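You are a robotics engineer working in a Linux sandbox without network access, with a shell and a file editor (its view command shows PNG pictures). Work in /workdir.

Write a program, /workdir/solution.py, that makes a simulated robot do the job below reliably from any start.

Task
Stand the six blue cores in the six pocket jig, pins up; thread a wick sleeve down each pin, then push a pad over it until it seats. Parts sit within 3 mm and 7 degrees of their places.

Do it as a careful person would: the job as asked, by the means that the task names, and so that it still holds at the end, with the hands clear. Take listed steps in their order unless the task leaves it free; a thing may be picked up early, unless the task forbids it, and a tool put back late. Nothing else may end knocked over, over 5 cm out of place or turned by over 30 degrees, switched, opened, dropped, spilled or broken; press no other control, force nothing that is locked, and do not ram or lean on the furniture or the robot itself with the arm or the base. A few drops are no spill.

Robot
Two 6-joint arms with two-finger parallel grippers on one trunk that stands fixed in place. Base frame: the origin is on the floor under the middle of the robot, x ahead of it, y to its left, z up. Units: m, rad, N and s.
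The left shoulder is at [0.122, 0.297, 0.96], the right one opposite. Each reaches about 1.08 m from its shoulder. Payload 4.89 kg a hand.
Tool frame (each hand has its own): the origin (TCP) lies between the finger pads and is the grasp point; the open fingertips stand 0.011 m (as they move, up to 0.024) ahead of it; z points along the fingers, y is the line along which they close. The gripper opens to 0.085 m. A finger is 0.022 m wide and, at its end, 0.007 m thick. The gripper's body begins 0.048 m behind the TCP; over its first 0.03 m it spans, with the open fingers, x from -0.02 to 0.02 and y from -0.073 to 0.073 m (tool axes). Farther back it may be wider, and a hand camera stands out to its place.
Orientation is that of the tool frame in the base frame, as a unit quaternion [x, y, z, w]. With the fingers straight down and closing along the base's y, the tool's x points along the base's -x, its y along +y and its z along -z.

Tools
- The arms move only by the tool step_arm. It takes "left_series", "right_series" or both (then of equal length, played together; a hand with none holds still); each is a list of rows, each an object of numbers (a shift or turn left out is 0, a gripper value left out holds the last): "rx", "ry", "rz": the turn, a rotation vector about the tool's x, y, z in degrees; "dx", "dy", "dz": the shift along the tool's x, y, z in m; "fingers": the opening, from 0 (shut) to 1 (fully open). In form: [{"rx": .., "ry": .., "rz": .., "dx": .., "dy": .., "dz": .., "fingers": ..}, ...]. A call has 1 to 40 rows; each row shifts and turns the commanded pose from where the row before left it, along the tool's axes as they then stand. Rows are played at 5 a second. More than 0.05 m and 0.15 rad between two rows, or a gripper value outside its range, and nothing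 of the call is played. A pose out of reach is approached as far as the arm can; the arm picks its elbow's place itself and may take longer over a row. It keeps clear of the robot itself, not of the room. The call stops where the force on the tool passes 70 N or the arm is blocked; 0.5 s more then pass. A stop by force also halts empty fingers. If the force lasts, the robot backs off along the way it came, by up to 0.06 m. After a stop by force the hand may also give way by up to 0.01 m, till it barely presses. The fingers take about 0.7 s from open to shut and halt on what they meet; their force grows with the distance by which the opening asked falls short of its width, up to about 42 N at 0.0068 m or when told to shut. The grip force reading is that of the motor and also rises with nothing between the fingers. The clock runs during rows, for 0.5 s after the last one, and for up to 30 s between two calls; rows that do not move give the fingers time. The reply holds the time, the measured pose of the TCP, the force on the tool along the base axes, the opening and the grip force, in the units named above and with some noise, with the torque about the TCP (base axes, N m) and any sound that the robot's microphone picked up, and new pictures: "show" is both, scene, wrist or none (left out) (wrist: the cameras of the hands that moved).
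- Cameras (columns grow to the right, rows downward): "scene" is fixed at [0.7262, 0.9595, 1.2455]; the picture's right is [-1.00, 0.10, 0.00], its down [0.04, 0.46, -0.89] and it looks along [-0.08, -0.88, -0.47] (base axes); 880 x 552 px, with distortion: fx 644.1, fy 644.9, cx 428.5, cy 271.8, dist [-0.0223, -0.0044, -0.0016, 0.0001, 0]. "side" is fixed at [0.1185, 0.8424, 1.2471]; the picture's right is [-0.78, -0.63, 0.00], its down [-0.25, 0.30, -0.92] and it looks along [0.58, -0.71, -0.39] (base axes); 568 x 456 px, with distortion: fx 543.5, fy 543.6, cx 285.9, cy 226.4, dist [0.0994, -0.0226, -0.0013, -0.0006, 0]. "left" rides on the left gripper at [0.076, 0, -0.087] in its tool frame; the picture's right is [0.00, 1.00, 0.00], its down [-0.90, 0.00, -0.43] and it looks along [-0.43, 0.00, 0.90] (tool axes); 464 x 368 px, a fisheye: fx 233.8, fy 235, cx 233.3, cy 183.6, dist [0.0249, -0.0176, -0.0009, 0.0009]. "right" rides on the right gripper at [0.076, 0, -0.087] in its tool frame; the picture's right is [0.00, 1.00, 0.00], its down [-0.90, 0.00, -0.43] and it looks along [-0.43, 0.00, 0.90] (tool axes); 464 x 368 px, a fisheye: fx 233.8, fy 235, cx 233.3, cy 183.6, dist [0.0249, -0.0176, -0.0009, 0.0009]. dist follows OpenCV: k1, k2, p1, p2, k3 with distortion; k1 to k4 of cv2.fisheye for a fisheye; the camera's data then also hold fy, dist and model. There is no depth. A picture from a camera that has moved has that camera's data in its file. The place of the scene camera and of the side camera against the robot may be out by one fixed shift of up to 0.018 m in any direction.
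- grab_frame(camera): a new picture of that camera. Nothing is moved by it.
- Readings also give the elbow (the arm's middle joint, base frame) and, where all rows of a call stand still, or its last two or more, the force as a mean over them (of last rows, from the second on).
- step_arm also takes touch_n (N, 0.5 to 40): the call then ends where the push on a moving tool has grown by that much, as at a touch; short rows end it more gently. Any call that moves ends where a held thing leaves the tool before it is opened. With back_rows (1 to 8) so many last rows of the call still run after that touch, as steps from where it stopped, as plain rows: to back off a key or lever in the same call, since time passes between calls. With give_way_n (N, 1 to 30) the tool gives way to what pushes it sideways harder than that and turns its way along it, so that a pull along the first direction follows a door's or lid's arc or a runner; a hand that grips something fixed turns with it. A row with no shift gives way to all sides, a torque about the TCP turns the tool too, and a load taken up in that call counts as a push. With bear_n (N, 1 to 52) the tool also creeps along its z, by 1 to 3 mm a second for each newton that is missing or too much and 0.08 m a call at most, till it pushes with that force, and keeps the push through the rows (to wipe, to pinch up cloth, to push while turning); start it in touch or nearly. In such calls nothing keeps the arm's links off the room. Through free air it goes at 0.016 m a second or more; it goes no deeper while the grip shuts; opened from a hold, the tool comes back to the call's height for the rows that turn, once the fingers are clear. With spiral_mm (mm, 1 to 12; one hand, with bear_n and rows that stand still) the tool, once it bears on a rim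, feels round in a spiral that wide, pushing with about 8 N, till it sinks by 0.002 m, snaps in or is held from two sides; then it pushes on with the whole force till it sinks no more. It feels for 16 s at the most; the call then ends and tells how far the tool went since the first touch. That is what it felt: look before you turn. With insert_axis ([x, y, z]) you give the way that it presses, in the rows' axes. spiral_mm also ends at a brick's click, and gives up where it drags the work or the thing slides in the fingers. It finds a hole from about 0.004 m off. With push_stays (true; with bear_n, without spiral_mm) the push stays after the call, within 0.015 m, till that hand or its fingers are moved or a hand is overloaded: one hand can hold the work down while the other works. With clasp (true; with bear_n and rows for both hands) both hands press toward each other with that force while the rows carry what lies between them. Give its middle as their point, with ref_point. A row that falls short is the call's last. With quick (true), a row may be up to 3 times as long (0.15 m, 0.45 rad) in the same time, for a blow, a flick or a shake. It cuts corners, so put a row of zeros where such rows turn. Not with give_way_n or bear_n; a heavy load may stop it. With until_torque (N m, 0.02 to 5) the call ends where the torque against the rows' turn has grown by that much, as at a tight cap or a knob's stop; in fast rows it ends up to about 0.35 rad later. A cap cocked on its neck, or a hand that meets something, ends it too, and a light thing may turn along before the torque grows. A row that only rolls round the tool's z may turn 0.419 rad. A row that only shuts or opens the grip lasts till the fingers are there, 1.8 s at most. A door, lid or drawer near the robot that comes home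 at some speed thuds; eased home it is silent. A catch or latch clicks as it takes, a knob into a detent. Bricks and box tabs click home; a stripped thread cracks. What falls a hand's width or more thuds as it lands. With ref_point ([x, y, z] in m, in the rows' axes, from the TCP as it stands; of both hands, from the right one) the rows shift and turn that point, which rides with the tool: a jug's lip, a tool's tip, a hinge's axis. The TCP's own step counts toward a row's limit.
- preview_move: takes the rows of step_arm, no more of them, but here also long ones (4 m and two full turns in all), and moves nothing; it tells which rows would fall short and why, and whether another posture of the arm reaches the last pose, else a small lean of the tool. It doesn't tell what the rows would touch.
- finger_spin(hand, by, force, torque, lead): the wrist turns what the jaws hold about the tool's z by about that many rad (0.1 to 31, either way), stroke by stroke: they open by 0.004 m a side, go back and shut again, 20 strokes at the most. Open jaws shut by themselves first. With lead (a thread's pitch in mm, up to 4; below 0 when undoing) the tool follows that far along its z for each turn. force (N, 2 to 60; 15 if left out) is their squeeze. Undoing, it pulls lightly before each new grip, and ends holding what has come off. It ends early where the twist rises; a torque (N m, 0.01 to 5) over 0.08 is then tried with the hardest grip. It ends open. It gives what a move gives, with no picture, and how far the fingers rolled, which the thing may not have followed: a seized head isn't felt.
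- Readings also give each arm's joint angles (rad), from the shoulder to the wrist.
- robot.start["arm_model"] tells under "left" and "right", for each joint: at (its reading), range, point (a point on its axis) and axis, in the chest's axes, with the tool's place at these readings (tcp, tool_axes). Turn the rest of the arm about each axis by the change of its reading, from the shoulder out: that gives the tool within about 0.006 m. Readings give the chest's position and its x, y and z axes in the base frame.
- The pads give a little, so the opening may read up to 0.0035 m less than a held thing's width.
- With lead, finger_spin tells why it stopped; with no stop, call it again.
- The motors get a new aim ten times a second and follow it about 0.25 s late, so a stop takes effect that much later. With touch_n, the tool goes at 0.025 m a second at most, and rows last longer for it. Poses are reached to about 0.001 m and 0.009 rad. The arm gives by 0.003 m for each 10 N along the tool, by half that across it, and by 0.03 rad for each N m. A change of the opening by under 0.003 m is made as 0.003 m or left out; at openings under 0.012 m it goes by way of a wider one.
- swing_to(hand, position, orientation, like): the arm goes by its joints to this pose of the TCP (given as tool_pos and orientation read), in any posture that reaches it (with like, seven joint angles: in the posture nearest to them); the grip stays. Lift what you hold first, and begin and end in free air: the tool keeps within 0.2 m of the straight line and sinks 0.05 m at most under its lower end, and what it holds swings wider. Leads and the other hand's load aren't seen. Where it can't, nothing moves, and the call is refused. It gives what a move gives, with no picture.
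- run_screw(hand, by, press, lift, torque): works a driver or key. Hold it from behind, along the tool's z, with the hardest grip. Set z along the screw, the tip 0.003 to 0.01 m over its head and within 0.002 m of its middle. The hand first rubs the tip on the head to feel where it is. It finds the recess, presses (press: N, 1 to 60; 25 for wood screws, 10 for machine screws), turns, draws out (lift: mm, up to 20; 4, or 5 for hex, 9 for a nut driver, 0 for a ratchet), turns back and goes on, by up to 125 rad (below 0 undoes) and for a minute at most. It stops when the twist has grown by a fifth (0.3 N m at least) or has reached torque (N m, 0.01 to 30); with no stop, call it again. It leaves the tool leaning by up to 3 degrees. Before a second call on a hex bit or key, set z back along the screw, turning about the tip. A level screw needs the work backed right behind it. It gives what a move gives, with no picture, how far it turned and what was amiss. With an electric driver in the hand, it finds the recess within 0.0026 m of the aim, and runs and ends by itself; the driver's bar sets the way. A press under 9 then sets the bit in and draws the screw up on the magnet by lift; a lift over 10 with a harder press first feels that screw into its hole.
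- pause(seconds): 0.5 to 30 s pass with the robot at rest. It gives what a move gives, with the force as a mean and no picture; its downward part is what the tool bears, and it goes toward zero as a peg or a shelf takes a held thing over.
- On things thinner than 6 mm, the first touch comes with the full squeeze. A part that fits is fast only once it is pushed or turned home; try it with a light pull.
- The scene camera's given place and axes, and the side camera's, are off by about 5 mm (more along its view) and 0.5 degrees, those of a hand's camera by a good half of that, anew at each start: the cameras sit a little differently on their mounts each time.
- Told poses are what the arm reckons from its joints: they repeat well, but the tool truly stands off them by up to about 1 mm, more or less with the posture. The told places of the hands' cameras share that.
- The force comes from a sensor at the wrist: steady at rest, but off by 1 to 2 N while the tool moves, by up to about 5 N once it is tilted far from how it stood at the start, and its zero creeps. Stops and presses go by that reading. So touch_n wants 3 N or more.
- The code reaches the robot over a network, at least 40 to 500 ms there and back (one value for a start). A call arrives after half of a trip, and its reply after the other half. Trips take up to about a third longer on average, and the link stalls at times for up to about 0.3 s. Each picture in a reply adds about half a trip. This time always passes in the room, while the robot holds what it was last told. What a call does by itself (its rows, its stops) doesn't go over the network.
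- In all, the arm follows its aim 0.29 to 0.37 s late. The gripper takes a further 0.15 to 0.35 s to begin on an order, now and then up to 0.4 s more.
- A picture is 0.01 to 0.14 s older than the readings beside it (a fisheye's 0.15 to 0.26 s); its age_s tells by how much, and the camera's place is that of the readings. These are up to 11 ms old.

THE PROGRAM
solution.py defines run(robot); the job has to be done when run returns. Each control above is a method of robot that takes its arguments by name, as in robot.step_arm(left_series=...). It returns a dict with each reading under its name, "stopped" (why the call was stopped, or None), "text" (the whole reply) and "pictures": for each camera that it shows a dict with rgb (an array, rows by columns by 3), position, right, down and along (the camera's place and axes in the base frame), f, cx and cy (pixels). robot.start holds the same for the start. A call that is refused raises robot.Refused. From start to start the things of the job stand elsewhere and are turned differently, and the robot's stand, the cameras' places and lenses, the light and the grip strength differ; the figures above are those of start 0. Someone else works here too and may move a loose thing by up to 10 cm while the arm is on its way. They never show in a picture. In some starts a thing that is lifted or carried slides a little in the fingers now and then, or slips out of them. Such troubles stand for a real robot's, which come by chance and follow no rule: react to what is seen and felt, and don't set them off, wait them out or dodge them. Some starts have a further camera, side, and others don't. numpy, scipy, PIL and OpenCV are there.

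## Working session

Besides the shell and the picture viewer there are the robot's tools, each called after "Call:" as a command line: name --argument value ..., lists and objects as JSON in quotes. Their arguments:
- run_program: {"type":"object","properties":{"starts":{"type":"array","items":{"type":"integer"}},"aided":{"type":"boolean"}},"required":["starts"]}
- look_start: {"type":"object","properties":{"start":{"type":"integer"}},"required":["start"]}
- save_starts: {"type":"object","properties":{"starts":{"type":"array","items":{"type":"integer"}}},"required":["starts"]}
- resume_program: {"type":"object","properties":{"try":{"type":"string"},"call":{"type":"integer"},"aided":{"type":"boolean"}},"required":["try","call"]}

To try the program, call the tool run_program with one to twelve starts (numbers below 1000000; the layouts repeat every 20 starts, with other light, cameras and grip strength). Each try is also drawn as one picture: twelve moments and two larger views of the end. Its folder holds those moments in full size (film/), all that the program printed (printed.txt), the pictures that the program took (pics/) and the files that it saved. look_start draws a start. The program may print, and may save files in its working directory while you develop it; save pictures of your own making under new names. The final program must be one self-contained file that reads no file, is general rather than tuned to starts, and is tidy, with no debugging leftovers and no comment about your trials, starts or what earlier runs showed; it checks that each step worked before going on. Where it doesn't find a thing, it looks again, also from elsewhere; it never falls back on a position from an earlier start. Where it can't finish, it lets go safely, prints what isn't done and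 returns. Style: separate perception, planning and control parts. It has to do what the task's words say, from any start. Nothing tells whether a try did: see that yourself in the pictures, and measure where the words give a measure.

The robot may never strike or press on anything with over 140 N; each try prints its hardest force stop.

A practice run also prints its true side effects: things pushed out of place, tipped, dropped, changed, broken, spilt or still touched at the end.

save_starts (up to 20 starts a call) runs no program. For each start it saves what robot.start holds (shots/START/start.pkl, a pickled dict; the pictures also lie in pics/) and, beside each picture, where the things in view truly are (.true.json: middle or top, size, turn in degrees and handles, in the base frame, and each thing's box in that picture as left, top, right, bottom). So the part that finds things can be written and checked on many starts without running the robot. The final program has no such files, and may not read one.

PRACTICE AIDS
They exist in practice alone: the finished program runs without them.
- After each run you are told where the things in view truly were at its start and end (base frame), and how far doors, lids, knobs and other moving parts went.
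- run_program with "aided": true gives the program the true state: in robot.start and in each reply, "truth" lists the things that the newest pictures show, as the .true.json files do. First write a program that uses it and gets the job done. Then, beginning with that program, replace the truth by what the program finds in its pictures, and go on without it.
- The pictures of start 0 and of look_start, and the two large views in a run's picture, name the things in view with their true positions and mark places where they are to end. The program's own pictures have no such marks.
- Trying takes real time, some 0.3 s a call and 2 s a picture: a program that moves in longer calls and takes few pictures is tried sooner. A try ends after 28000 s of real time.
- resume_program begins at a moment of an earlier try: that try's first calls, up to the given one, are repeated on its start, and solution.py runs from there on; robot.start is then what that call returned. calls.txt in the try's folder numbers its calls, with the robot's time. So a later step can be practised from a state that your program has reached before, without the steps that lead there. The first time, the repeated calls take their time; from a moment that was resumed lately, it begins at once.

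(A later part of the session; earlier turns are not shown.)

Call:
run_program --starts '[0,1,2,3,4,5,7,8,9,10]' --aided true

```text
start 0: the program ran to its end; ended at 46 s after 13 calls; force stops 0; side effects: none; picture: runs/008_start0/film.png
truly, at the start (base frame, m): blue core middle [0.725, 0.467, 0.773], turned 110.0 degrees; long wick sleeve middle [0.71, 0.253, 0.776], turned -83.0 degrees; blue core middle [0.741, 0.413, 0.773], turned 106.0 degrees; long wick sleeve middle [0.714, 0.219, 0.776], turned -83.0 degrees; blue core middle [0.756, 0.359, 0.773], turned 100.0 degrees; long wick sleeve middle [0.718, 0.186, 0.776], turned -83.0 degrees; blue core middle [0.816, 0.493, 0.773], turned -75.0 degrees; long wick sleeve middle [0.721, 0.152, 0.776], turned -83.0 degrees; blue core middle [0.832, 0.439, 0.773], turned -80.0 degrees; long wick sleeve middle [0.725, 0.118, 0.776], turned -83.0 degrees; blue core middle [0.847, 0.385, 0.773], turned -72.0 degrees; long wick sleeve middle [0.729, 0.084, 0.776], turned -83.0 degrees; bored pad middle [0.751, 0.014, 0.769], turned -89.0 degrees; bored pad middle [0.681, -0.107, 0.769], turned -91.0 degrees; bored pad middle [0.76, -0.051, 0.769], turned 137.0 degrees; bored pad middle [0.801, -0.196, 0.769], turned 148.0 degrees
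truly, at the end (base frame, m): blue core middle [0.725, 0.467, 0.773], turned 110.0 degrees; long wick sleeve middle [0.71, 0.253, 0.776], turned -83.0 degrees; blue core middle [0.741, 0.413, 0.773], turned 106.0 degrees; long wick sleeve middle [0.714, 0.219, 0.776], turned -83.0 degrees; blue core middle [0.756, 0.359, 0.773], turned 100.0 degrees; long wick sleeve middle [0.718, 0.186, 0.776], turned -83.0 degrees; blue core middle [0.816, 0.493, 0.773], turned -75.0 degrees; long wick sleeve middle [0.721, 0.152, 0.776], turned -83.0 degrees; blue core middle [0.832, 0.439, 0.773], turned -80.0 degrees; long wick sleeve middle [0.725, 0.118, 0.776], turned -83.0 degrees; blue core middle [0.847, 0.385, 0.773], turned -72.0 degrees; long wick sleeve middle [0.729, 0.084, 0.776], turned -83.0 degrees; bored pad middle [0.751, 0.014, 0.769], turned -89.0 degrees; bored pad middle [0.681, -0.107, 0.769], turned -91.0 degrees; bored pad middle [0.76, -0.051, 0.769], turned 137.0 degrees; bored pad middle [0.801, -0.196, 0.769], turned 148.0 degrees

start 1: the program ran to its end; ended at 47 s after 14 calls; force stops 0; side effects: none; picture: runs/008_start1/film.png
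truly, at the start (base frame, m): blue core middle [0.764, 0.386, 0.773], turned 111.0 degrees; blue core middle [0.78, 0.333, 0.773], turned 107.0 degrees; blue core middle [0.796, 0.279, 0.773], turned 100.0 degrees; blue core middle [0.855, 0.413, 0.773], turned -75.0 degrees; blue core middle [0.871, 0.36, 0.773], turned -80.0 degrees; blue core middle [0.887, 0.306, 0.773], turned -71.0 degrees; bored pad middle [0.714, -0.144, 0.769], turned 16.0 degrees; bored pad middle [0.778, -0.292, 0.769], turned 38.0 degrees; bored pad middle [0.705, -0.396, 0.769], turned 12.0 degrees; bored pad middle [0.807, -0.134, 0.769], turned 33.0 degrees; bored pad middle [0.627, -0.228, 0.769], turned -150.0 degrees; bored pad middle [0.626, -0.024, 0.769], turned 51.0 degrees; sample stand middle [0.795, -0.204, 0.806], turned -90.0 degrees; wick holder middle [0.685, 0.043, 0.766], turned -90.0 degrees; belt start key middle [0.89, -0.272, 0.825], slid to -0.0 (shut 0.0, open 0.005); belt stop key middle [0.89, -0.335, 0.825], slid to -0.0 (shut 0.0, open 0.005)
truly, at the end (base frame, m): blue core middle [0.764, 0.386, 0.773], turned 111.0 degrees; blue core middle [0.78, 0.333, 0.773], turned 107.0 degrees; blue core middle [0.796, 0.279, 0.773], turned 100.0 degrees; blue core middle [0.855, 0.413, 0.773], turned -75.0 degrees; blue core middle [0.871, 0.36, 0.773], turned -80.0 degrees; blue core middle [0.887, 0.306, 0.773], turned -71.0 degrees; bored pad middle [0.714, -0.144, 0.769], turned 16.0 degrees; bored pad middle [0.778, -0.292, 0.769], turned 38.0 degrees; bored pad middle [0.705, -0.396, 0.769], turned 12.0 degrees; bored pad middle [0.807, -0.134, 0.769], turned 33.0 degrees; bored pad middle [0.627, -0.228, 0.769], turned -150.0 degrees; bored pad middle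 [0.626, -0.024, 0.769], turned 51.0 degrees; emergency stop middle [0.883, -0.475, 0.843], slid to -0.0 (shut 0.0, open 0.009); sample stand middle [0.795, -0.204, 0.806], turned -90.0 degrees; counter zero key middle [0.89, -0.398, 0.825], slid to -0.0 (shut 0.0, open 0.005)
truly, parts that move: belt start key slides from 0 (shut) to 5 (open) mm: -0 at the start, -0 to -0 on the way, -0 at the end; belt stop key slides from 0 (shut) to 5 (open) mm: -0 at the start, -0 to -0 on the way, -0 at the end; counter zero key slides from 0 (shut) to 5 (open) mm: -0 at the start, -0 to -0 on the way, -0 at the end; emergency stop slides from 0 (shut) to 9 (open) mm: -0 at the start, -0 to -0 on the way, -0 at the end

start 2: the program ran to its end; ended at 53 s after 14 calls; force stops 0; side effects: none; picture: runs/008_start2/film.png
truly, at the start (base frame, m): blue core middle [0.612, 0.421, 0.773], turned 100.0 degrees; long wick sleeve middle [0.66, 0.05, 0.776], turned -85.0 degrees; blue core middle [0.617, 0.365, 0.773], turned 96.0 degrees; long wick sleeve middle [0.664, 0.016, 0.776], turned -85.0 degrees; blue core middle [0.623, 0.309, 0.773], turned 89.0 degrees; long wick sleeve middle [0.667, -0.018, 0.776], turned -85.0 degrees; blue core middle [0.706, 0.43, 0.773], turned -86.0 degrees; long wick sleeve middle [0.67, -0.052, 0.776], turned -85.0 degrees; blue core middle [0.712, 0.374, 0.773], turned -91.0 degrees; long wick sleeve middle [0.673, -0.086, 0.776], turned -85.0 degrees; blue core middle [0.717, 0.318, 0.773], turned -82.0 degrees; long wick sleeve middle [0.676, -0.12, 0.776], turned -85.0 degrees; bored pad middle [0.672, -0.381, 0.769], turned -167.0 degrees; bored pad middle [0.623, 0.188, 0.769], turned 167.0 degrees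; bored pad middle [0.591, 0.131, 0.769], turned 52.0 degrees; bored pad middle [0.679, 0.192, 0.769], turned -48.0 degrees
truly, at the end (base frame, m): blue core middle [0.612, 0.421, 0.773], turned 100.0 degrees; long wick sleeve middle [0.66, 0.05, 0.776], turned -85.0 degrees; blue core middle [0.617, 0.365, 0.773], turned 96.0 degrees; long wick sleeve middle [0.664, 0.016, 0.776], turned -85.0 degrees; blue core middle [0.623, 0.309, 0.773], turned 89.0 degrees; long wick sleeve middle [0.667, -0.018, 0.776], turned -85.0 degrees; blue core middle [0.706, 0.43, 0.773], turned -86.0 degrees; long wick sleeve middle [0.67, -0.052, 0.776], turned -85.0 degrees; blue core middle [0.712, 0.374, 0.773], turned -91.0 degrees; long wick sleeve middle [0.673, -0.086, 0.776], turned -85.0 degrees; blue core middle [0.717, 0.318, 0.773], turned -82.0 degrees; long wick sleeve middle [0.676, -0.12, 0.776], turned -85.0 degrees; bored pad middle [0.672, -0.381, 0.769], turned -167.0 degrees; bored pad middle [0.623, 0.188, 0.769], turned 167.0 degrees; bored pad middle [0.591, 0.131, 0.769], turned 52.0 degrees; bored pad middle [0.679, 0.192, 0.769], turned -48.0 degrees

start 3: the program ran to its end; ended at 49 s after 14 calls; force stops 0; side effects: none; picture: runs/008_start3/film.png
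truly, at the start (base frame, m): blue core middle [0.72, 0.518, 0.773], turned 104.0 degrees; long wick sleeve middle [0.653, 0.245, 0.776], turned -100.0 degrees; blue core middle [0.73, 0.463, 0.773], turned 100.0 degrees; long wick sleeve middle [0.647, 0.212, 0.776], turned -100.0 degrees; blue core middle [0.739, 0.408, 0.773], turned 94.0 degrees; long wick sleeve middle [0.641, 0.178, 0.776], turned -100.0 degrees; blue core middle [0.814, 0.534, 0.773], turned -82.0 degrees; long wick sleeve middle [0.636, 0.145, 0.776], turned -100.0 degrees; blue core middle [0.823, 0.479, 0.773], turned -87.0 degrees; long wick sleeve middle [0.63, 0.111, 0.776], turned -100.0 degrees; blue core middle [0.833, 0.424, 0.773], turned -78.0 degrees; long wick sleeve middle [0.624, 0.078, 0.776], turned -100.0 degrees; bored pad middle [0.651, -0.028, 0.769], turned 19.0 degrees; bored pad middle [0.717, -0.057, 0.769], turned 109.0 degrees; bored pad middle [0.812, -0.24, 0.769], turned -150.0 degrees; bored pad middle [0.877, 0.187, 0.769], turned -5.0 degrees
truly, at the end (base frame, m): blue core middle [0.72, 0.518, 0.773], turned 104.0 degrees; long wick sleeve middle [0.653, 0.245, 0.776], turned -100.0 degrees; blue core middle [0.73, 0.463, 0.773], turned 100.0 degrees; long wick sleeve middle [0.647, 0.212, 0.776], turned -100.0 degrees; blue core middle [0.739, 0.408, 0.773], turned 94.0 degrees; long wick sleeve middle [0.641, 0.178, 0.776], turned -100.0 degrees; blue core middle [0.814, 0.534, 0.773], turned -82.0 degrees; long wick sleeve middle [0.636, 0.145, 0.776], turned -100.0 degrees; blue core middle [0.823, 0.479, 0.773], turned -87.0 degrees; long wick sleeve middle [0.63, 0.111, 0.776], turned -100.0 degrees; blue core middle [0.833, 0.424, 0.773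], turned -78.0 degrees; long wick sleeve middle [0.624, 0.078, 0.776], turned -100.0 degrees; bored pad middle [0.651, -0.028, 0.769], turned 19.0 degrees; bored pad middle [0.717, -0.057, 0.769], turned 109.0 degrees; bored pad middle [0.812, -0.24, 0.769], turned -150.0 degrees; bored pad middle [0.877, 0.187, 0.769], turned -5.0 degrees

start 4: the program ran to its end; ended at 46 s after 14 calls; force stops 0; side effects: none; picture: runs/008_start4/film.png
truly, at the start (base frame, m): blue core middle [0.712, 0.428, 0.773], turned 84.0 degrees; long wick sleeve middle [0.694, 0.148, 0.776], turned -92.0 degrees; blue core middle [0.701, 0.372, 0.773], turned 80.0 degrees; long wick sleeve middle [0.693, 0.114, 0.776], turned -92.0 degrees; blue core middle [0.691, 0.317, 0.773], turned 73.0 degrees; long wick sleeve middle [0.692, 0.08, 0.776], turned -92.0 degrees; blue core middle [0.805, 0.41, 0.773], turned -102.0 degrees; long wick sleeve middle [0.691, 0.046, 0.776], turned -92.0 degrees; blue core middle [0.794, 0.355, 0.773], turned -107.0 degrees; long wick sleeve middle [0.689, 0.012, 0.776], turned -92.0 degrees; blue core middle [0.784, 0.3, 0.773], turned -98.0 degrees; long wick sleeve middle [0.688, -0.022, 0.776], turned -92.0 degrees; bored pad middle [0.688, -0.225, 0.769], turned 35.0 degrees; bored pad middle [0.654, -0.102, 0.769], turned -148.0 degrees; bored pad middle [0.628, 0.005, 0.769], turned 117.0 degrees; bored pad middle [0.625, 0.096, 0.769], turned 22.0 degrees
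truly, at the end (base frame, m): blue core middle [0.712, 0.428, 0.773], turned 84.0 degrees; long wick sleeve middle [0.694, 0.148, 0.776], turned -92.0 degrees; blue core middle [0.701, 0.372, 0.773], turned 80.0 degrees; long wick sleeve middle [0.693, 0.114, 0.776], turned -92.0 degrees; blue core middle [0.691, 0.317, 0.773], turned 73.0 degrees; long wick sleeve middle [0.692, 0.08, 0.776], turned -92.0 degrees; blue core middle [0.805, 0.41, 0.773], turned -102.0 degrees; long wick sleeve middle [0.691, 0.046, 0.776], turned -92.0 degrees; blue core middle [0.794, 0.355, 0.773], turned -107.0 degrees; long wick sleeve middle [0.689, 0.012, 0.776], turned -92.0 degrees; blue core middle [0.784, 0.3, 0.773], turned -98.0 degrees; long wick sleeve middle [0.688, -0.022, 0.776], turned -92.0 degrees; bored pad middle [0.688, -0.225, 0.769], turned 35.0 degrees; bored pad middle [0.654, -0.102, 0.769], turned -148.0 degrees; bored pad middle [0.628, 0.005, 0.769], turned 117.0 degrees; bored pad middle [0.625, 0.096, 0.769], turned 22.0 degrees

start 5: the program ran to its end; ended at 46 s after 14 calls; force stops 0; side effects: none; picture: runs/008_start5/film.png
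truly, at the start (base frame, m): blue core middle [0.744, 0.408, 0.773], turned 97.0 degrees; long wick sleeve middle [0.691, 0.122, 0.776], turned -101.0 degrees; blue core middle [0.746, 0.352, 0.773], turned 92.0 degrees; long wick sleeve middle [0.685, 0.089, 0.776], turned -101.0 degrees; blue core middle [0.748, 0.296, 0.773], turned 86.0 degrees; long wick sleeve middle [0.679, 0.056, 0.776], turned -101.0 degrees; blue core middle [0.838, 0.411, 0.773], turned -89.0 degrees; long wick sleeve middle [0.672, 0.022, 0.776], turned -101.0 degrees; blue core middle [0.841, 0.355, 0.773], turned -94.0 degrees; long wick sleeve middle [0.666, -0.011, 0.776], turned -101.0 degrees; blue core middle [0.843, 0.3, 0.773], turned -86.0 degrees; long wick sleeve middle [0.66, -0.045, 0.776], turned -101.0 degrees; bored pad middle [0.642, -0.282, 0.769], turned -46.0 degrees; bored pad middle [0.589, -0.199, 0.769], turned -103.0 degrees; bored pad middle [0.787, -0.383, 0.769], turned -115.0 degrees; bored pad middle [0.719, -0.261, 0.769], turned -85.0 degrees
truly, at the end (base frame, m): blue core middle [0.744, 0.408, 0.773], turned 97.0 degrees; long wick sleeve middle [0.691, 0.122, 0.776], turned -101.0 degrees; blue core middle [0.746, 0.352, 0.773], turned 92.0 degrees; long wick sleeve middle [0.685, 0.089, 0.776], turned -101.0 degrees; blue core middle [0.748, 0.296, 0.773], turned 86.0 degrees; long wick sleeve middle [0.679, 0.056, 0.776], turned -101.0 degrees; blue core middle [0.838, 0.411, 0.773], turned -89.0 degrees; long wick sleeve middle [0.672, 0.022, 0.776], turned -101.0 degrees; blue core middle [0.841, 0.355, 0.773], turned -94.0 degrees; long wick sleeve middle [0.666, -0.011, 0.776], turned -101.0 degrees; blue core middle [0.843, 0.3,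 0.773], turned -86.0 degrees; long wick sleeve middle [0.66, -0.045, 0.776], turned -101.0 degrees; bored pad middle [0.642, -0.282, 0.769], turned -46.0 degrees; bored pad middle [0.589, -0.199, 0.769], turned -103.0 degrees; bored pad middle [0.787, -0.383, 0.769], turned -115.0 degrees; bored pad middle [0.719, -0.261, 0.769], turned -85.0 degrees

start 7: the program ran to its end; ended at 46 s after 14 calls; force stops 0; side effects: none; picture: runs/008_start7/film.png
truly, at the start (base frame, m): blue core middle [0.743, 0.377, 0.773], turned 112.0 degrees; long wick sleeve middle [0.725, 0.145, 0.776], turned -90.0 degrees; blue core middle [0.76, 0.323, 0.773], turned 108.0 degrees; long wick sleeve middle [0.725, 0.111, 0.776], turned -90.0 degrees; blue core middle [0.777, 0.27, 0.773], turned 101.0 degrees; long wick sleeve middle [0.725, 0.077, 0.776], turned -90.0 degrees; blue core middle [0.834, 0.405, 0.773], turned -74.0 degrees; long wick sleeve middle [0.725, 0.043, 0.776], turned -90.0 degrees; blue core middle [0.85, 0.351, 0.773], turned -79.0 degrees; long wick sleeve middle [0.725, 0.009, 0.776], turned -90.0 degrees; blue core middle [0.867, 0.298, 0.773], turned -71.0 degrees; long wick sleeve middle [0.725, -0.025, 0.776], turned -90.0 degrees; bored pad middle [0.794, 0.031, 0.772], turned 80.0 degrees; bored pad middle [0.776, -0.188, 0.769], turned -3.0 degrees; bored pad middle [0.805, -0.361, 0.769], turned -66.0 degrees; bored pad middle [0.667, 0.034, 0.769], turned 68.0 degrees
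truly, at the end (base frame, m): blue core middle [0.743, 0.377, 0.773], turned 112.0 degrees; long wick sleeve middle [0.725, 0.145, 0.776], turned -90.0 degrees; blue core middle [0.76, 0.323, 0.773], turned 108.0 degrees; long wick sleeve middle [0.725, 0.111, 0.776], turned -90.0 degrees; blue core middle [0.777, 0.27, 0.773], turned 101.0 degrees; long wick sleeve middle [0.725, 0.077, 0.776], turned -90.0 degrees; blue core middle [0.834, 0.405, 0.773], turned -74.0 degrees; long wick sleeve middle [0.725, 0.043, 0.776], turned -90.0 degrees; blue core middle [0.85, 0.351, 0.773], turned -79.0 degrees; long wick sleeve middle [0.725, 0.009, 0.776], turned -90.0 degrees; blue core middle [0.867, 0.298, 0.773], turned -71.0 degrees; long wick sleeve middle [0.725, -0.025, 0.776], turned -90.0 degrees; bored pad middle [0.794, 0.031, 0.772], turned 80.0 degrees; bored pad middle [0.776, -0.188, 0.769], turned -3.0 degrees; bored pad middle [0.805, -0.361, 0.769], turned -66.0 degrees; bored pad middle [0.667, 0.034, 0.769], turned 68.0 degrees

start 8: the program ran to its end; ended at 47 s after 14 calls; force stops 0; side effects: none; picture: runs/008_start8/film.png
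truly, at the start (base frame, m): blue core middle [0.663, 0.424, 0.773], turned 94.0 degrees; blue core middle [0.663, 0.368, 0.773], turned 90.0 degrees; blue core middle [0.662, 0.312, 0.773], turned 83.0 degrees; blue core middle [0.758, 0.423, 0.773], turned -92.0 degrees; blue core middle [0.757, 0.367, 0.773], turned -97.0 degrees; long wick sleeve middle [0.595, -0.026, 0.776], turned -93.0 degrees; blue core middle [0.757, 0.311, 0.773], turned -88.0 degrees; long wick sleeve middle [0.593, -0.06, 0.776], turned -93.0 degrees; bored pad middle [0.615, -0.164, 0.769], turned -167.0 degrees; bored pad middle [0.613, -0.293, 0.769], turned -6.0 degrees; bored pad middle [0.533, 0.092, 0.769], turned 163.0 degrees; bored pad middle [0.726, -0.119, 0.769], turned 16.0 degrees; bored pad middle [0.525, -0.217, 0.769], turned -116.0 degrees; bored pad middle [0.534, 0.035, 0.769], turned 119.0 degrees; sample stand middle [0.695, -0.204, 0.806], turned -90.0 degrees; shallow core tray middle [0.71, 0.367, 0.767], turned -91.0 degrees
truly, at the end (base frame, m): blue core middle [0.663, 0.424, 0.773], turned 94.0 degrees; blue core middle [0.663, 0.368, 0.773], turned 90.0 degrees; blue core middle [0.662, 0.312, 0.773], turned 83.0 degrees; blue core middle [0.758, 0.423, 0.773], turned -92.0 degrees; blue core middle [0.757, 0.367, 0.773], turned -97.0 degrees; blue core middle [0.757, 0.311, 0.773], turned -88.0 degrees; bored pad middle [0.615, -0.164, 0.769], turned -167.0 degrees; bored pad middle [0.613, -0.293, 0.769], turned -6.0 degrees; bored pad middle [0.533, 0.092, 0.769], turned 163.0 degrees; bored pad middle [0.726, -0.119, 0.769], turned 16.0 degrees; bored pad middle [0.525, -0.217, 0.769], turned -116.0 degrees; bored pad middle [0.534, 0.035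, 0.769], turned 119.0 degrees; emergency stop middle [0.783, -0.475, 0.843], slid to -0.0 (shut 0.0, open 0.009); counter zero key middle [0.79, -0.398, 0.825], slid to -0.0 (shut 0.0, open 0.005); belt stop key middle [0.79, -0.335, 0.825], slid to -0.0 (shut 0.0, open 0.005); belt start key middle [0.79, -0.272, 0.825], slid to -0.0 (shut 0.0, open 0.005)
truly, parts that move: emergency stop slides from 0 (shut) to 9 (open) mm: -0 at the start, -0 to -0 on the way, -0 at the end; counter zero key slides from 0 (shut) to 5 (open) mm: -0 at the start, -0 to -0 on the way, -0 at the end; belt stop key slides from 0 (shut) to 5 (open) mm: -0 at the start, -0 to -0 on the way, -0 at the end; belt start key slides from 0 (shut) to 5 (open) mm: -0 at the start, -0 to -0 on the way, -0 at the end

start 9: the program ran to its end; ended at 46 s after 13 calls; force stops 0; side effects: none; picture: runs/008_start9/film.png
truly, at the start (base frame, m): blue core middle [0.813, 0.47, 0.773], turned 103.0 degrees; long wick sleeve middle [0.776, 0.253, 0.776], turned -108.0 degrees; blue core middle [0.822, 0.415, 0.773], turned 99.0 degrees; long wick sleeve middle [0.765, 0.221, 0.776], turned -108.0 degrees; blue core middle [0.83, 0.36, 0.773], turned 92.0 degrees; long wick sleeve middle [0.755, 0.188, 0.776], turned -108.0 degrees; blue core middle [0.907, 0.485, 0.773], turned -83.0 degrees; long wick sleeve middle [0.745, 0.156, 0.776], turned -108.0 degrees; blue core middle [0.915, 0.429, 0.773], turned -88.0 degrees; long wick sleeve middle [0.735, 0.123, 0.776], turned -108.0 degrees; blue core middle [0.924, 0.374, 0.773], turned -79.0 degrees; long wick sleeve middle [0.724, 0.091, 0.776], turned -108.0 degrees; bored pad middle [0.705, -0.115, 0.769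], turned 50.0 degrees; bored pad middle [0.805, -0.14, 0.769], turned -100.0 degrees; bored pad middle [0.769, 0.005, 0.769], turned 83.0 degrees; bored pad middle [0.984, 0.146, 0.769], turned 118.0 degrees
truly, at the end (base frame, m): blue core middle [0.813, 0.47, 0.773], turned 103.0 degrees; long wick sleeve middle [0.776, 0.253, 0.776], turned -108.0 degrees; blue core middle [0.822, 0.415, 0.773], turned 99.0 degrees; long wick sleeve middle [0.765, 0.221, 0.776], turned -108.0 degrees; blue core middle [0.83, 0.36, 0.773], turned 92.0 degrees; long wick sleeve middle [0.755, 0.188, 0.776], turned -108.0 degrees; blue core middle [0.907, 0.485, 0.773], turned -83.0 degrees; long wick sleeve middle [0.745, 0.156, 0.776], turned -108.0 degrees; blue core middle [0.915, 0.429, 0.773], turned -88.0 degrees; long wick sleeve middle [0.735, 0.123, 0.776], turned -108.0 degrees; blue core middle [0.924, 0.374, 0.773], turned -79.0 degrees; long wick sleeve middle [0.724, 0.091, 0.776], turned -108.0 degrees; bored pad middle [0.705, -0.115, 0.769], turned 50.0 degrees; bored pad middle [0.805, -0.14, 0.769], turned -100.0 degrees; bored pad middle [0.769, 0.005, 0.769], turned 83.0 degrees; bored pad middle [0.984, 0.146, 0.769], turned 118.0 degrees

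start 10: the program ran to its end; ended at 45 s after 14 calls; force stops 0; side effects: none; picture: runs/008_start10/film.png
truly, at the start (base frame, m): blue core middle [0.775, 0.4, 0.773], turned 103.0 degrees; blue core middle [0.783, 0.345, 0.773], turned 99.0 degrees; blue core middle [0.792, 0.29, 0.773], turned 93.0 degrees; blue core middle [0.868, 0.415, 0.773], turned -82.0 degrees; blue core middle [0.877, 0.36, 0.773], turned -87.0 degrees; blue core middle [0.886, 0.304, 0.773], turned -79.0 degrees; bored pad middle [0.674, -0.16, 0.769], turned 97.0 degrees; bored pad middle [0.731, 0.064, 0.769], turned -25.0 degrees; bored pad middle [0.678, -0.297, 0.769], turned -89.0 degrees; bored pad middle [0.617, 0.012, 0.769], turned 22.0 degrees; bored pad middle [0.864, 0.124, 0.769], turned -81.0 degrees; bored pad middle [0.629, -0.089, 0.769], turned 86.0 degrees; wick holder middle [0.675, 0.06, 0.766], turned -90.0 degrees; sample stand middle [0.795, -0.204, 0.806], turned -90.0 degrees; belt start key middle [0.89, -0.272, 0.825], slid to -0.0 (shut 0.0, open 0.005); reject bin middle [0.96, -0.1, 0.802], turned -90.0 degrees
truly, at the end (base frame, m): blue core middle [0.775, 0.4, 0.773], turned 103.0 degrees; blue core middle [0.783, 0.345, 0.773], turned 99.0 degrees; blue core middle [0.792, 0.29, 0.773], turned 93.0 degrees; blue core middle [0.868, 0.415, 0.773], turned -82.0 degrees; blue core middle [0.877, 0.36, 0.773], turned -87.0 degrees; blue core middle [0.886, 0.304, 0.773], turned -79.0 degrees; bored pad middle [0.674, -0.16, 0.769], turned 97.0 degrees; bored pad middle [0.731, 0.064, 0.769], turned -25.0 degrees; bored pad middle [0.678, -0.297, 0.769], turned -89.0 degrees; bored pad middle [0.617, 0.012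, 0.769], turned 22.0 degrees; bored pad middle [0.864, 0.124, 0.769], turned -81.0 degrees; bored pad middle [0.629, -0.089, 0.769], turned 86.0 degrees; emergency stop middle [0.883, -0.475, 0.843], slid to -0.0 (shut 0.0, open 0.009); sample stand middle [0.795, -0.204, 0.806], turned -90.0 degrees; counter zero key middle [0.89, -0.398, 0.825], slid to -0.0 (shut 0.0, open 0.005)
truly, parts that move: belt start key slides from 0 (shut) to 5 (open) mm: -0 at the start, -0 to -0 on the way, -0 at the end; belt stop key slides from 0 (shut) to 5 (open) mm: -0 at the start, -0 to -0 on the way, -0 at the end; counter zero key slides from 0 (shut) to 5 (open) mm: -0 at the start, -0 to -0 on the way, -0 at the end; emergency stop slides from 0 (shut) to 9 (open) mm: -0 at the start, -0 to -0 on the way, -0 at the end
```

Call:
run_program --starts '[11,12,13,14,15,16,17,18,19]' --aided true

```text
start 11: the program ran to its end; ended at 45 s after 14 calls; force stops 0; side effects: none; picture: runs/009_start11/film.png
truly, at the start (base frame, m): blue core middle [0.705, 0.42, 0.773], turned 72.0 degrees; long wick sleeve middle [0.604, 0.102, 0.776], turned -89.0 degrees; blue core middle [0.684, 0.368, 0.773], turned 68.0 degrees; long wick sleeve middle [0.604, 0.068, 0.776], turned -89.0 degrees; blue core middle [0.662, 0.316, 0.773], turned 61.0 degrees; long wick sleeve middle [0.605, 0.034, 0.776], turned -89.0 degrees; blue core middle [0.793, 0.384, 0.773], turned -114.0 degrees; long wick sleeve middle [0.605, 0.0, 0.776], turned -89.0 degrees; blue core middle [0.771, 0.332, 0.773], turned -119.0 degrees; long wick sleeve middle [0.605, -0.034, 0.776], turned -89.0 degrees; blue core middle [0.75, 0.28, 0.773], turned -110.0 degrees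; long wick sleeve middle [0.606, -0.068, 0.776], turned -89.0 degrees; bored pad middle [0.589, -0.127, 0.769], turned -93.0 degrees; bored pad middle [0.577, -0.253, 0.769], turned -53.0 degrees; bored pad middle [0.616, -0.188, 0.769], turned 120.0 degrees; bored pad middle [0.832, 0.065, 0.769], turned -126.0 degrees
truly, at the end (base frame, m): blue core middle [0.705, 0.42, 0.773], turned 72.0 degrees; long wick sleeve middle [0.604, 0.102, 0.776], turned -89.0 degrees; blue core middle [0.684, 0.368, 0.773], turned 68.0 degrees; long wick sleeve middle [0.604, 0.068, 0.776], turned -89.0 degrees; blue core middle [0.662, 0.316, 0.773], turned 61.0 degrees; long wick sleeve middle [0.605, 0.034, 0.776], turned -89.0 degrees; blue core middle [0.793, 0.384, 0.773], turned -114.0 degrees; long wick sleeve middle [0.605, 0.0, 0.776], turned -89.0 degrees; blue core middle [0.771, 0.332, 0.773], turned -119.0 degrees; long wick sleeve middle [0.605, -0.034, 0.776], turned -89.0 degrees; blue core middle [0.75, 0.28, 0.773], turned -110.0 degrees; long wick sleeve middle [0.606, -0.068, 0.776], turned -89.0 degrees; bored pad middle [0.589, -0.127, 0.769], turned -93.0 degrees; bored pad middle [0.577, -0.253, 0.769], turned -53.0 degrees; bored pad middle [0.616, -0.188, 0.769], turned 120.0 degrees; bored pad middle [0.832, 0.065, 0.769], turned -126.0 degrees

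start 12: the program ran to its end; ended at 52 s after 14 calls; force stops 0; side effects: none; picture: runs/009_start12/film.png
truly, at the start (base frame, m): blue core middle [0.627, 0.436, 0.773], turned 100.0 degrees; long wick sleeve middle [0.61, 0.235, 0.776], turned -83.0 degrees; blue core middle [0.633, 0.38, 0.773], turned 96.0 degrees; long wick sleeve middle [0.614, 0.201, 0.776], turned -83.0 degrees; blue core middle [0.638, 0.324, 0.773], turned 89.0 degrees; long wick sleeve middle [0.619, 0.167, 0.776], turned -83.0 degrees; blue core middle [0.721, 0.445, 0.773], turned -86.0 degrees; long wick sleeve middle [0.623, 0.134, 0.776], turned -83.0 degrees; blue core middle [0.727, 0.389, 0.773], turned -91.0 degrees; long wick sleeve middle [0.627, 0.1, 0.776], turned -83.0 degrees; blue core middle [0.732, 0.334, 0.773], turned -82.0 degrees; long wick sleeve middle [0.632, 0.066, 0.776], turned -83.0 degrees; bored pad middle [0.659, -0.182, 0.769], turned 3.0 degrees; bored pad middle [0.577, 0.008, 0.769], turned -123.0 degrees; bored pad middle [0.623, -0.063, 0.769], turned 70.0 degrees; bored pad middle [0.812, 0.118, 0.769], turned -121.0 degrees
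truly, at the end (base frame, m): blue core middle [0.627, 0.436, 0.773], turned 100.0 degrees; long wick sleeve middle [0.61, 0.235, 0.776], turned -83.0 degrees; blue core middle [0.633, 0.38, 0.773], turned 96.0 degrees; long wick sleeve middle [0.614, 0.201, 0.776], turned -83.0 degrees; blue core middle [0.638, 0.324, 0.773], turned 89.0 degrees; long wick sleeve middle [0.619, 0.167, 0.776], turned -83.0 degrees; blue core middle [0.721, 0.445, 0.773], turned -86.0 degrees; long wick sleeve middle [0.623, 0.134, 0.776], turned -83.0 degrees; blue core middle [0.727, 0.389, 0.773], turned -91.0 degrees; long wick sleeve middle [0.627, 0.1, 0.776], turned -83.0 degrees; blue core middle [0.732, 0.334, 0.773], turned -82.0 degrees; long wick sleeve middle [0.632, 0.066, 0.776], turned -83.0 degrees; bored pad middle [0.659, -0.182, 0.769], turned 3.0 degrees; bored pad middle [0.577, 0.008, 0.769], turned -123.0 degrees; bored pad middle [0.623, -0.063, 0.769], turned 70.0 degrees; bored pad middle [0.812, 0.118, 0.769], turned -121.0 degrees

start 13: the program ran to its end; ended at 51 s after 14 calls; force stops 0; side effects: none; picture: runs/009_start13/film.png
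truly, at the start (base frame, m): blue core middle [0.739, 0.418, 0.773], turned 83.0 degrees; long wick sleeve middle [0.77, 0.159, 0.776], turned -99.0 degrees; blue core middle [0.727, 0.364, 0.773], turned 79.0 degrees; long wick sleeve middle [0.764, 0.125, 0.776], turned -99.0 degrees; blue core middle [0.716, 0.309, 0.773], turned 72.0 degrees; long wick sleeve middle [0.759, 0.092, 0.776], turned -99.0 degrees; blue core middle [0.831, 0.4, 0.773], turned -103.0 degrees; long wick sleeve middle [0.754, 0.058, 0.776], turned -99.0 degrees; blue core middle [0.82, 0.345, 0.773], turned -108.0 degrees; long wick sleeve middle [0.749, 0.024, 0.776], turned -99.0 degrees; blue core middle [0.809, 0.29, 0.773], turned -99.0 degrees; long wick sleeve middle [0.744, -0.009, 0.776], turned -99.0 degrees; bored pad middle [0.927, 0.091, 0.769], turned 178.0 degrees; bored pad middle [0.746, -0.096, 0.769], turned 40.0 degrees; bored pad middle [0.751, -0.165, 0.769], turned -124.0 degrees; bored pad middle [0.687, -0.099, 0.769], turned -96.0 degrees
truly, at the end (base frame, m): blue core middle [0.739, 0.418, 0.773], turned 83.0 degrees; long wick sleeve middle [0.77, 0.159, 0.776], turned -99.0 degrees; blue core middle [0.727, 0.364, 0.773], turned 79.0 degrees; long wick sleeve middle [0.764, 0.125, 0.776], turned -99.0 degrees; blue core middle [0.716, 0.309, 0.773], turned 72.0 degrees; long wick sleeve middle [0.759, 0.092, 0.776], turned -99.0 degrees; blue core middle [0.831, 0.4, 0.773], turned -103.0 degrees; long wick sleeve middle [0.754, 0.058, 0.776], turned -99.0 degrees; blue core middle [0.82, 0.345, 0.773], turned -108.0 degrees; long wick sleeve middle [0.749, 0.024, 0.776], turned -99.0 degrees; blue core middle [0.809, 0.29, 0.773], turned -99.0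 degrees; long wick sleeve middle [0.744, -0.009, 0.776], turned -99.0 degrees; bored pad middle [0.927, 0.091, 0.769], turned 178.0 degrees; bored pad middle [0.746, -0.096, 0.769], turned 40.0 degrees; bored pad middle [0.751, -0.165, 0.769], turned -124.0 degrees; bored pad middle [0.687, -0.099, 0.769], turned -96.0 degrees

start 14: the program ran to its end; ended at 52 s after 14 calls; force stops 0; side effects: none; picture: runs/009_start14/film.png
truly, at the start (base frame, m): blue core middle [0.639, 0.535, 0.773], turned 97.0 degrees; blue core middle [0.641, 0.479, 0.773], turned 93.0 degrees; blue core middle [0.644, 0.423, 0.773], turned 87.0 degrees; blue core middle [0.733, 0.54, 0.773], turned -88.0 degrees; blue core middle [0.736, 0.484, 0.773], turned -93.0 degrees; blue core middle [0.739, 0.428, 0.773], turned -85.0 degrees; bored pad middle [0.758, -0.271, 0.769], turned 164.0 degrees; bored pad middle [0.683, -0.137, 0.769], turned -178.0 degrees; bored pad middle [0.579, -0.157, 0.769], turned -99.0 degrees; bored pad middle [0.63, 0.099, 0.769], turned 123.0 degrees; bored pad middle [0.64, 0.007, 0.769], turned -82.0 degrees; bored pad middle [0.697, 0.096, 0.771], turned 174.0 degrees; sample stand middle [0.745, -0.104, 0.806], turned -90.0 degrees; shallow core tray middle [0.689, 0.481, 0.767], turned -87.0 degrees; wick holder middle [0.606, 0.243, 0.766], turned -113.0 degrees; belt start key middle [0.84, -0.172, 0.825], slid to -0.0 (shut 0.0, open 0.005)
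truly, at the end (base frame, m): blue core middle [0.639, 0.535, 0.773], turned 97.0 degrees; long wick sleeve middle [0.639, 0.322, 0.776], turned -113.0 degrees; blue core middle [0.641, 0.479, 0.773], turned 93.0 degrees; long wick sleeve middle [0.626, 0.29, 0.776], turned -113.0 degrees; blue core middle [0.644, 0.423, 0.773], turned 87.0 degrees; long wick sleeve middle [0.613, 0.259, 0.776], turned -113.0 degrees; blue core middle [0.733, 0.54, 0.773], turned -88.0 degrees; long wick sleeve middle [0.599, 0.227, 0.776], turned -113.0 degrees; blue core middle [0.736, 0.484, 0.773], turned -93.0 degrees; long wick sleeve middle [0.586, 0.196, 0.776], turned -113.0 degrees; blue core middle [0.739, 0.428, 0.773], turned -85.0 degrees; bored pad middle [0.758, -0.271, 0.769], turned 164.0 degrees; bored pad middle [0.683, -0.137, 0.769], turned -178.0 degrees; bored pad middle [0.579, -0.157, 0.769], turned -99.0 degrees; bored pad middle [0.63, 0.099, 0.769], turned 123.0 degrees; bored pad middle [0.64, 0.007, 0.769], turned -82.0 degrees
truly, parts that move: belt start key slides from 0 (shut) to 5 (open) mm: -0 at the start, -0 to -0 on the way, -0 at the end

start 15: the program ran to its end; ended at 46 s after 14 calls; force stops 0; side effects: none; picture: runs/009_start15/film.png
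truly, at the start (base frame, m): blue core middle [0.656, 0.481, 0.773], turned 102.0 degrees; long wick sleeve middle [0.685, 0.249, 0.776], turned -78.0 degrees; blue core middle [0.663, 0.426, 0.773], turned 98.0 degrees; long wick sleeve middle [0.691, 0.216, 0.776], turned -78.0 degrees; blue core middle [0.671, 0.37, 0.773], turned 91.0 degrees; long wick sleeve middle [0.698, 0.183, 0.776], turned -78.0 degrees; blue core middle [0.75, 0.493, 0.773], turned -84.0 degrees; long wick sleeve middle [0.705, 0.149, 0.776], turned -78.0 degrees; blue core middle [0.757, 0.438, 0.773], turned -89.0 degrees; long wick sleeve middle [0.712, 0.116, 0.776], turned -78.0 degrees; blue core middle [0.764, 0.382, 0.773], turned -80.0 degrees; long wick sleeve middle [0.718, 0.083, 0.776], turned -78.0 degrees; bored pad middle [0.678, -0.033, 0.769], turned 74.0 degrees; bored pad middle [0.664, -0.15, 0.769], turned 118.0 degrees; bored pad middle [0.635, -0.243, 0.769], turned 121.0 degrees; bored pad middle [0.615, 0.254, 0.769], turned -163.0 degrees
truly, at the end (base frame, m): blue core middle [0.656, 0.481, 0.773], turned 102.0 degrees; long wick sleeve middle [0.685, 0.249, 0.776], turned -78.0 degrees; blue core middle [0.663, 0.426, 0.773], turned 98.0 degrees; long wick sleeve middle [0.691, 0.216, 0.776], turned -78.0 degrees; blue core middle [0.671, 0.37, 0.773], turned 91.0 degrees; long wick sleeve middle [0.698, 0.183, 0.776], turned -78.0 degrees; blue core middle [0.75, 0.493, 0.773], turned -84.0 degrees; long wick sleeve middle [0.705, 0.149, 0.776], turned -78.0 degrees; blue core middle [0.757, 0.438, 0.773], turned -89.0 degrees; long wick sleeve middle [0.712, 0.116, 0.776], turned -78.0 degrees; blue core middle [0.764, 0.382, 0.773], turned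 -80.0 degrees; long wick sleeve middle [0.718, 0.083, 0.776], turned -78.0 degrees; bored pad middle [0.678, -0.033, 0.769], turned 74.0 degrees; bored pad middle [0.664, -0.15, 0.769], turned 118.0 degrees; bored pad middle [0.635, -0.243, 0.769], turned 121.0 degrees; bored pad middle [0.615, 0.254, 0.769], turned -163.0 degrees

start 16: the program ran to its end; ended at 44 s after 13 calls; force stops 0; side effects: none; picture: runs/009_start16/film.png
truly, at the start (base frame, m): blue core middle [0.798, 0.486, 0.773], turned 107.0 degrees; long wick sleeve middle [0.737, 0.18, 0.776], turned -92.0 degrees; blue core middle [0.811, 0.431, 0.773], turned 103.0 degrees; long wick sleeve middle [0.736, 0.146, 0.776], turned -92.0 degrees; blue core middle [0.823, 0.377, 0.773], turned 97.0 degrees; long wick sleeve middle [0.734, 0.112, 0.776], turned -92.0 degrees; blue core middle [0.89, 0.507, 0.773], turned -78.0 degrees; long wick sleeve middle [0.733, 0.078, 0.776], turned -92.0 degrees; blue core middle [0.903, 0.452, 0.773], turned -83.0 degrees; long wick sleeve middle [0.732, 0.044, 0.776], turned -92.0 degrees; blue core middle [0.916, 0.398, 0.773], turned -75.0 degrees; bored pad middle [0.781, -0.121, 0.769], turned -106.0 degrees; bored pad middle [0.663, -0.136, 0.769], turned 89.0 degrees; bored pad middle [0.743, -0.05, 0.769], turned 154.0 degrees; bored pad middle [0.66, 0.035, 0.769], turned 104.0 degrees; bored pad middle [0.852, -0.195, 0.769], turned -137.0 degrees
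truly, at the end (base frame, m): blue core middle [0.798, 0.486, 0.773], turned 107.0 degrees; long wick sleeve middle [0.737, 0.18, 0.776], turned -92.0 degrees; blue core middle [0.811, 0.431, 0.773], turned 103.0 degrees; long wick sleeve middle [0.736, 0.146, 0.776], turned -92.0 degrees; blue core middle [0.823, 0.377, 0.773], turned 97.0 degrees; long wick sleeve middle [0.734, 0.112, 0.776], turned -92.0 degrees; blue core middle [0.89, 0.507, 0.773], turned -78.0 degrees; long wick sleeve middle [0.733, 0.078, 0.776], turned -92.0 degrees; blue core middle [0.903, 0.452, 0.773], turned -83.0 degrees; long wick sleeve middle [0.732, 0.044, 0.776], turned -92.0 degrees; blue core middle [0.916, 0.398, 0.773], turned -75.0 degrees; bored pad middle [0.781, -0.121, 0.769], turned -106.0 degrees; bored pad middle [0.663, -0.136, 0.769], turned 89.0 degrees; bored pad middle [0.743, -0.05, 0.769], turned 154.0 degrees; bored pad middle [0.66, 0.035, 0.769], turned 104.0 degrees; bored pad middle [0.852, -0.195, 0.769], turned -137.0 degrees

start 17: the program ran to its end; ended at 48 s after 14 calls; force stops 0; side effects: none; picture: runs/009_start17/film.png
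truly, at the start (base frame, m): blue core middle [0.682, 0.411, 0.773], turned 87.0 degrees; blue core middle [0.675, 0.356, 0.773], turned 83.0 degrees; blue core middle [0.667, 0.3, 0.773], turned 76.0 degrees; blue core middle [0.776, 0.399, 0.773], turned -99.0 degrees; blue core middle [0.768, 0.343, 0.773], turned -104.0 degrees; blue core middle [0.761, 0.288, 0.773], turned -95.0 degrees; bored pad middle [0.542, -0.083, 0.769], turned -82.0 degrees; bored pad middle [0.635, -0.295, 0.769], turned 97.0 degrees; bored pad middle [0.568, -0.279, 0.769], turned 13.0 degrees; bored pad middle [0.755, 0.018, 0.769], turned 102.0 degrees; bored pad middle [0.482, -0.037, 0.769], turned -77.0 degrees; bored pad middle [0.638, -0.238, 0.769], turned 80.0 degrees; wick holder middle [0.56, 0.101, 0.766], turned -97.0 degrees; sample stand middle [0.695, -0.204, 0.806], turned -90.0 degrees; shallow core tray middle [0.721, 0.349, 0.767], turned -98.0 degrees; belt start key middle [0.79, -0.272, 0.825], slid to -0.0 (shut 0.0, open 0.005)
truly, at the end (base frame, m): blue core middle [0.682, 0.411, 0.773], turned 87.0 degrees; long wick sleeve middle [0.57, 0.185, 0.776], turned -97.0 degrees; blue core middle [0.675, 0.356, 0.773], turned 83.0 degrees; long wick sleeve middle [0.566, 0.152, 0.776], turned -97.0 degrees; blue core middle [0.667, 0.3, 0.773], turned 76.0 degrees; blue core middle [0.776, 0.399, 0.773], turned -99.0 degrees; blue core middle [0.768, 0.343, 0.773], turned -104.0 degrees; blue core middle [0.761, 0.288, 0.773], turned -95.0 degrees; bored pad middle [0.542, -0.083, 0.769], turned -82.0 degrees; bored pad middle [0.635, -0.295, 0.769], turned 97.0 degrees; bored pad middle [0.568, -0.279, 0.769], turned 13.0 degrees; bored pad middle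 [0.755, 0.018, 0.769], turned 102.0 degrees; bored pad middle [0.482, -0.037, 0.769], turned -77.0 degrees; bored pad middle [0.638, -0.238, 0.769], turned 80.0 degrees; emergency stop middle [0.783, -0.475, 0.843], slid to -0.0 (shut 0.0, open 0.009); counter zero key middle [0.79, -0.398, 0.825], slid to -0.0 (shut 0.0, open 0.005)
truly, parts that move: belt start key slides from 0 (shut) to 5 (open) mm: -0 at the start, -0 to -0 on the way, -0 at the end; emergency stop slides from 0 (shut) to 9 (open) mm: -0 at the start, -0 to -0 on the way, -0 at the end; counter zero key slides from 0 (shut) to 5 (open) mm: -0 at the start, -0 to -0 on the way, -0 at the end; belt stop key slides from 0 (shut) to 5 (open) mm: -0 at the start, -0 to -0 on the way, -0 at the end

start 18: the program ran to its end; ended at 49 s after 14 calls; force stops 0; side effects: none; picture: runs/009_start18/film.png
truly, at the start (base frame, m): blue core middle [0.752, 0.429, 0.773], turned 118.0 degrees; blue core middle [0.775, 0.377, 0.773], turned 114.0 degrees; blue core middle [0.797, 0.326, 0.773], turned 107.0 degrees; blue core middle [0.839, 0.467, 0.773], turned -68.0 degrees; blue core middle [0.861, 0.415, 0.773], turned -73.0 degrees; blue core middle [0.884, 0.364, 0.773], turned -64.0 degrees; bored pad middle [0.798, -0.01, 0.773], turned 138.0 degrees; bored pad middle [0.771, -0.116, 0.769], turned -145.0 degrees; bored pad middle [0.728, -0.278, 0.769], turned -4.0 degrees; bored pad middle [0.664, 0.165, 0.769], turned 120.0 degrees; bored pad middle [0.654, -0.015, 0.769], turned 58.0 degrees; bored pad middle [0.769, -0.223, 0.769], turned 6.0 degrees; wick holder middle [0.731, 0.05, 0.766], turned -89.0 degrees; sample stand middle [0.845, -0.154,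 0.806], turned -90.0 degrees; shallow core tray middle [0.818, 0.396, 0.767], turned -66.0 degrees
truly, at the end (base frame, m): blue core middle [0.752, 0.429, 0.773], turned 118.0 degrees; blue core middle [0.775, 0.377, 0.773], turned 114.0 degrees; blue core middle [0.797, 0.326, 0.773], turned 107.0 degrees; blue core middle [0.839, 0.467, 0.773], turned -68.0 degrees; blue core middle [0.861, 0.415, 0.773], turned -73.0 degrees; blue core middle [0.884, 0.364, 0.773], turned -64.0 degrees; bored pad middle [0.798, -0.01, 0.773], turned 138.0 degrees; bored pad middle [0.771, -0.116, 0.769], turned -145.0 degrees; bored pad middle [0.728, -0.278, 0.769], turned -4.0 degrees; bored pad middle [0.664, 0.165, 0.769], turned 120.0 degrees; bored pad middle [0.654, -0.015, 0.769], turned 58.0 degrees; bored pad middle [0.769, -0.223, 0.769], turned 6.0 degrees; shallow core tray middle [0.818, 0.396, 0.767], turned -66.0 degrees
truly, parts that move: emergency stop slides from 0 (shut) to 9 (open) mm: -0 at the start, -0 to -0 on the way, -0 at the end

start 19: the program ran to its end; ended at 45 s after 14 calls; force stops 0; side effects: none; picture: runs/009_start19/film.png
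truly, at the start (base frame, m): blue core middle [0.7, 0.405, 0.773], turned 95.0 degrees; long wick sleeve middle [0.698, 0.131, 0.776], turned -88.0 degrees; blue core middle [0.701, 0.349, 0.773], turned 91.0 degrees; long wick sleeve middle [0.699, 0.097, 0.776], turned -88.0 degrees; blue core middle [0.702, 0.293, 0.773], turned 85.0 degrees; long wick sleeve middle [0.7, 0.063, 0.776], turned -88.0 degrees; blue core middle [0.795, 0.406, 0.773], turned -90.0 degrees; long wick sleeve middle [0.702, 0.029, 0.776], turned -88.0 degrees; blue core middle [0.796, 0.35, 0.773], turned -95.0 degrees; long wick sleeve middle [0.703, -0.005, 0.776], turned -88.0 degrees; blue core middle [0.797, 0.295, 0.773], turned -87.0 degrees; long wick sleeve middle [0.704, -0.039, 0.776], turned -88.0 degrees; bored pad middle [0.618, -0.076, 0.769], turned -92.0 degrees; bored pad middle [0.689, -0.234, 0.769], turned 160.0 degrees; bored pad middle [0.723, -0.144, 0.769], turned 9.0 degrees; bored pad middle [0.892, 0.106, 0.769], turned -86.0 degrees
truly, at the end (base frame, m): blue core middle [0.7, 0.405, 0.773], turned 95.0 degrees; long wick sleeve middle [0.698, 0.131, 0.776], turned -88.0 degrees; blue core middle [0.701, 0.349, 0.773], turned 91.0 degrees; long wick sleeve middle [0.699, 0.097, 0.776], turned -88.0 degrees; blue core middle [0.702, 0.293, 0.773], turned 85.0 degrees; long wick sleeve middle [0.7, 0.063, 0.776], turned -88.0 degrees; blue core middle [0.795, 0.406, 0.773], turned -90.0 degrees; long wick sleeve middle [0.702, 0.029, 0.776], turned -88.0 degrees; blue core middle [0.796, 0.35, 0.773], turned -95.0 degrees; long wick sleeve middle [0.703, -0.005, 0.776], turned -88.0 degrees; blue core middle [0.797, 0.295, 0.773], turned -87.0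 degrees; long wick sleeve middle [0.704, -0.039, 0.776], turned -88.0 degrees; bored pad middle [0.618, -0.076, 0.769], turned -92.0 degrees; bored pad middle [0.689, -0.234, 0.769], turned 160.0 degrees; bored pad middle [0.723, -0.144, 0.769], turned 9.0 degrees; bored pad middle [0.892, 0.106, 0.769], turned -86.0 degrees
```

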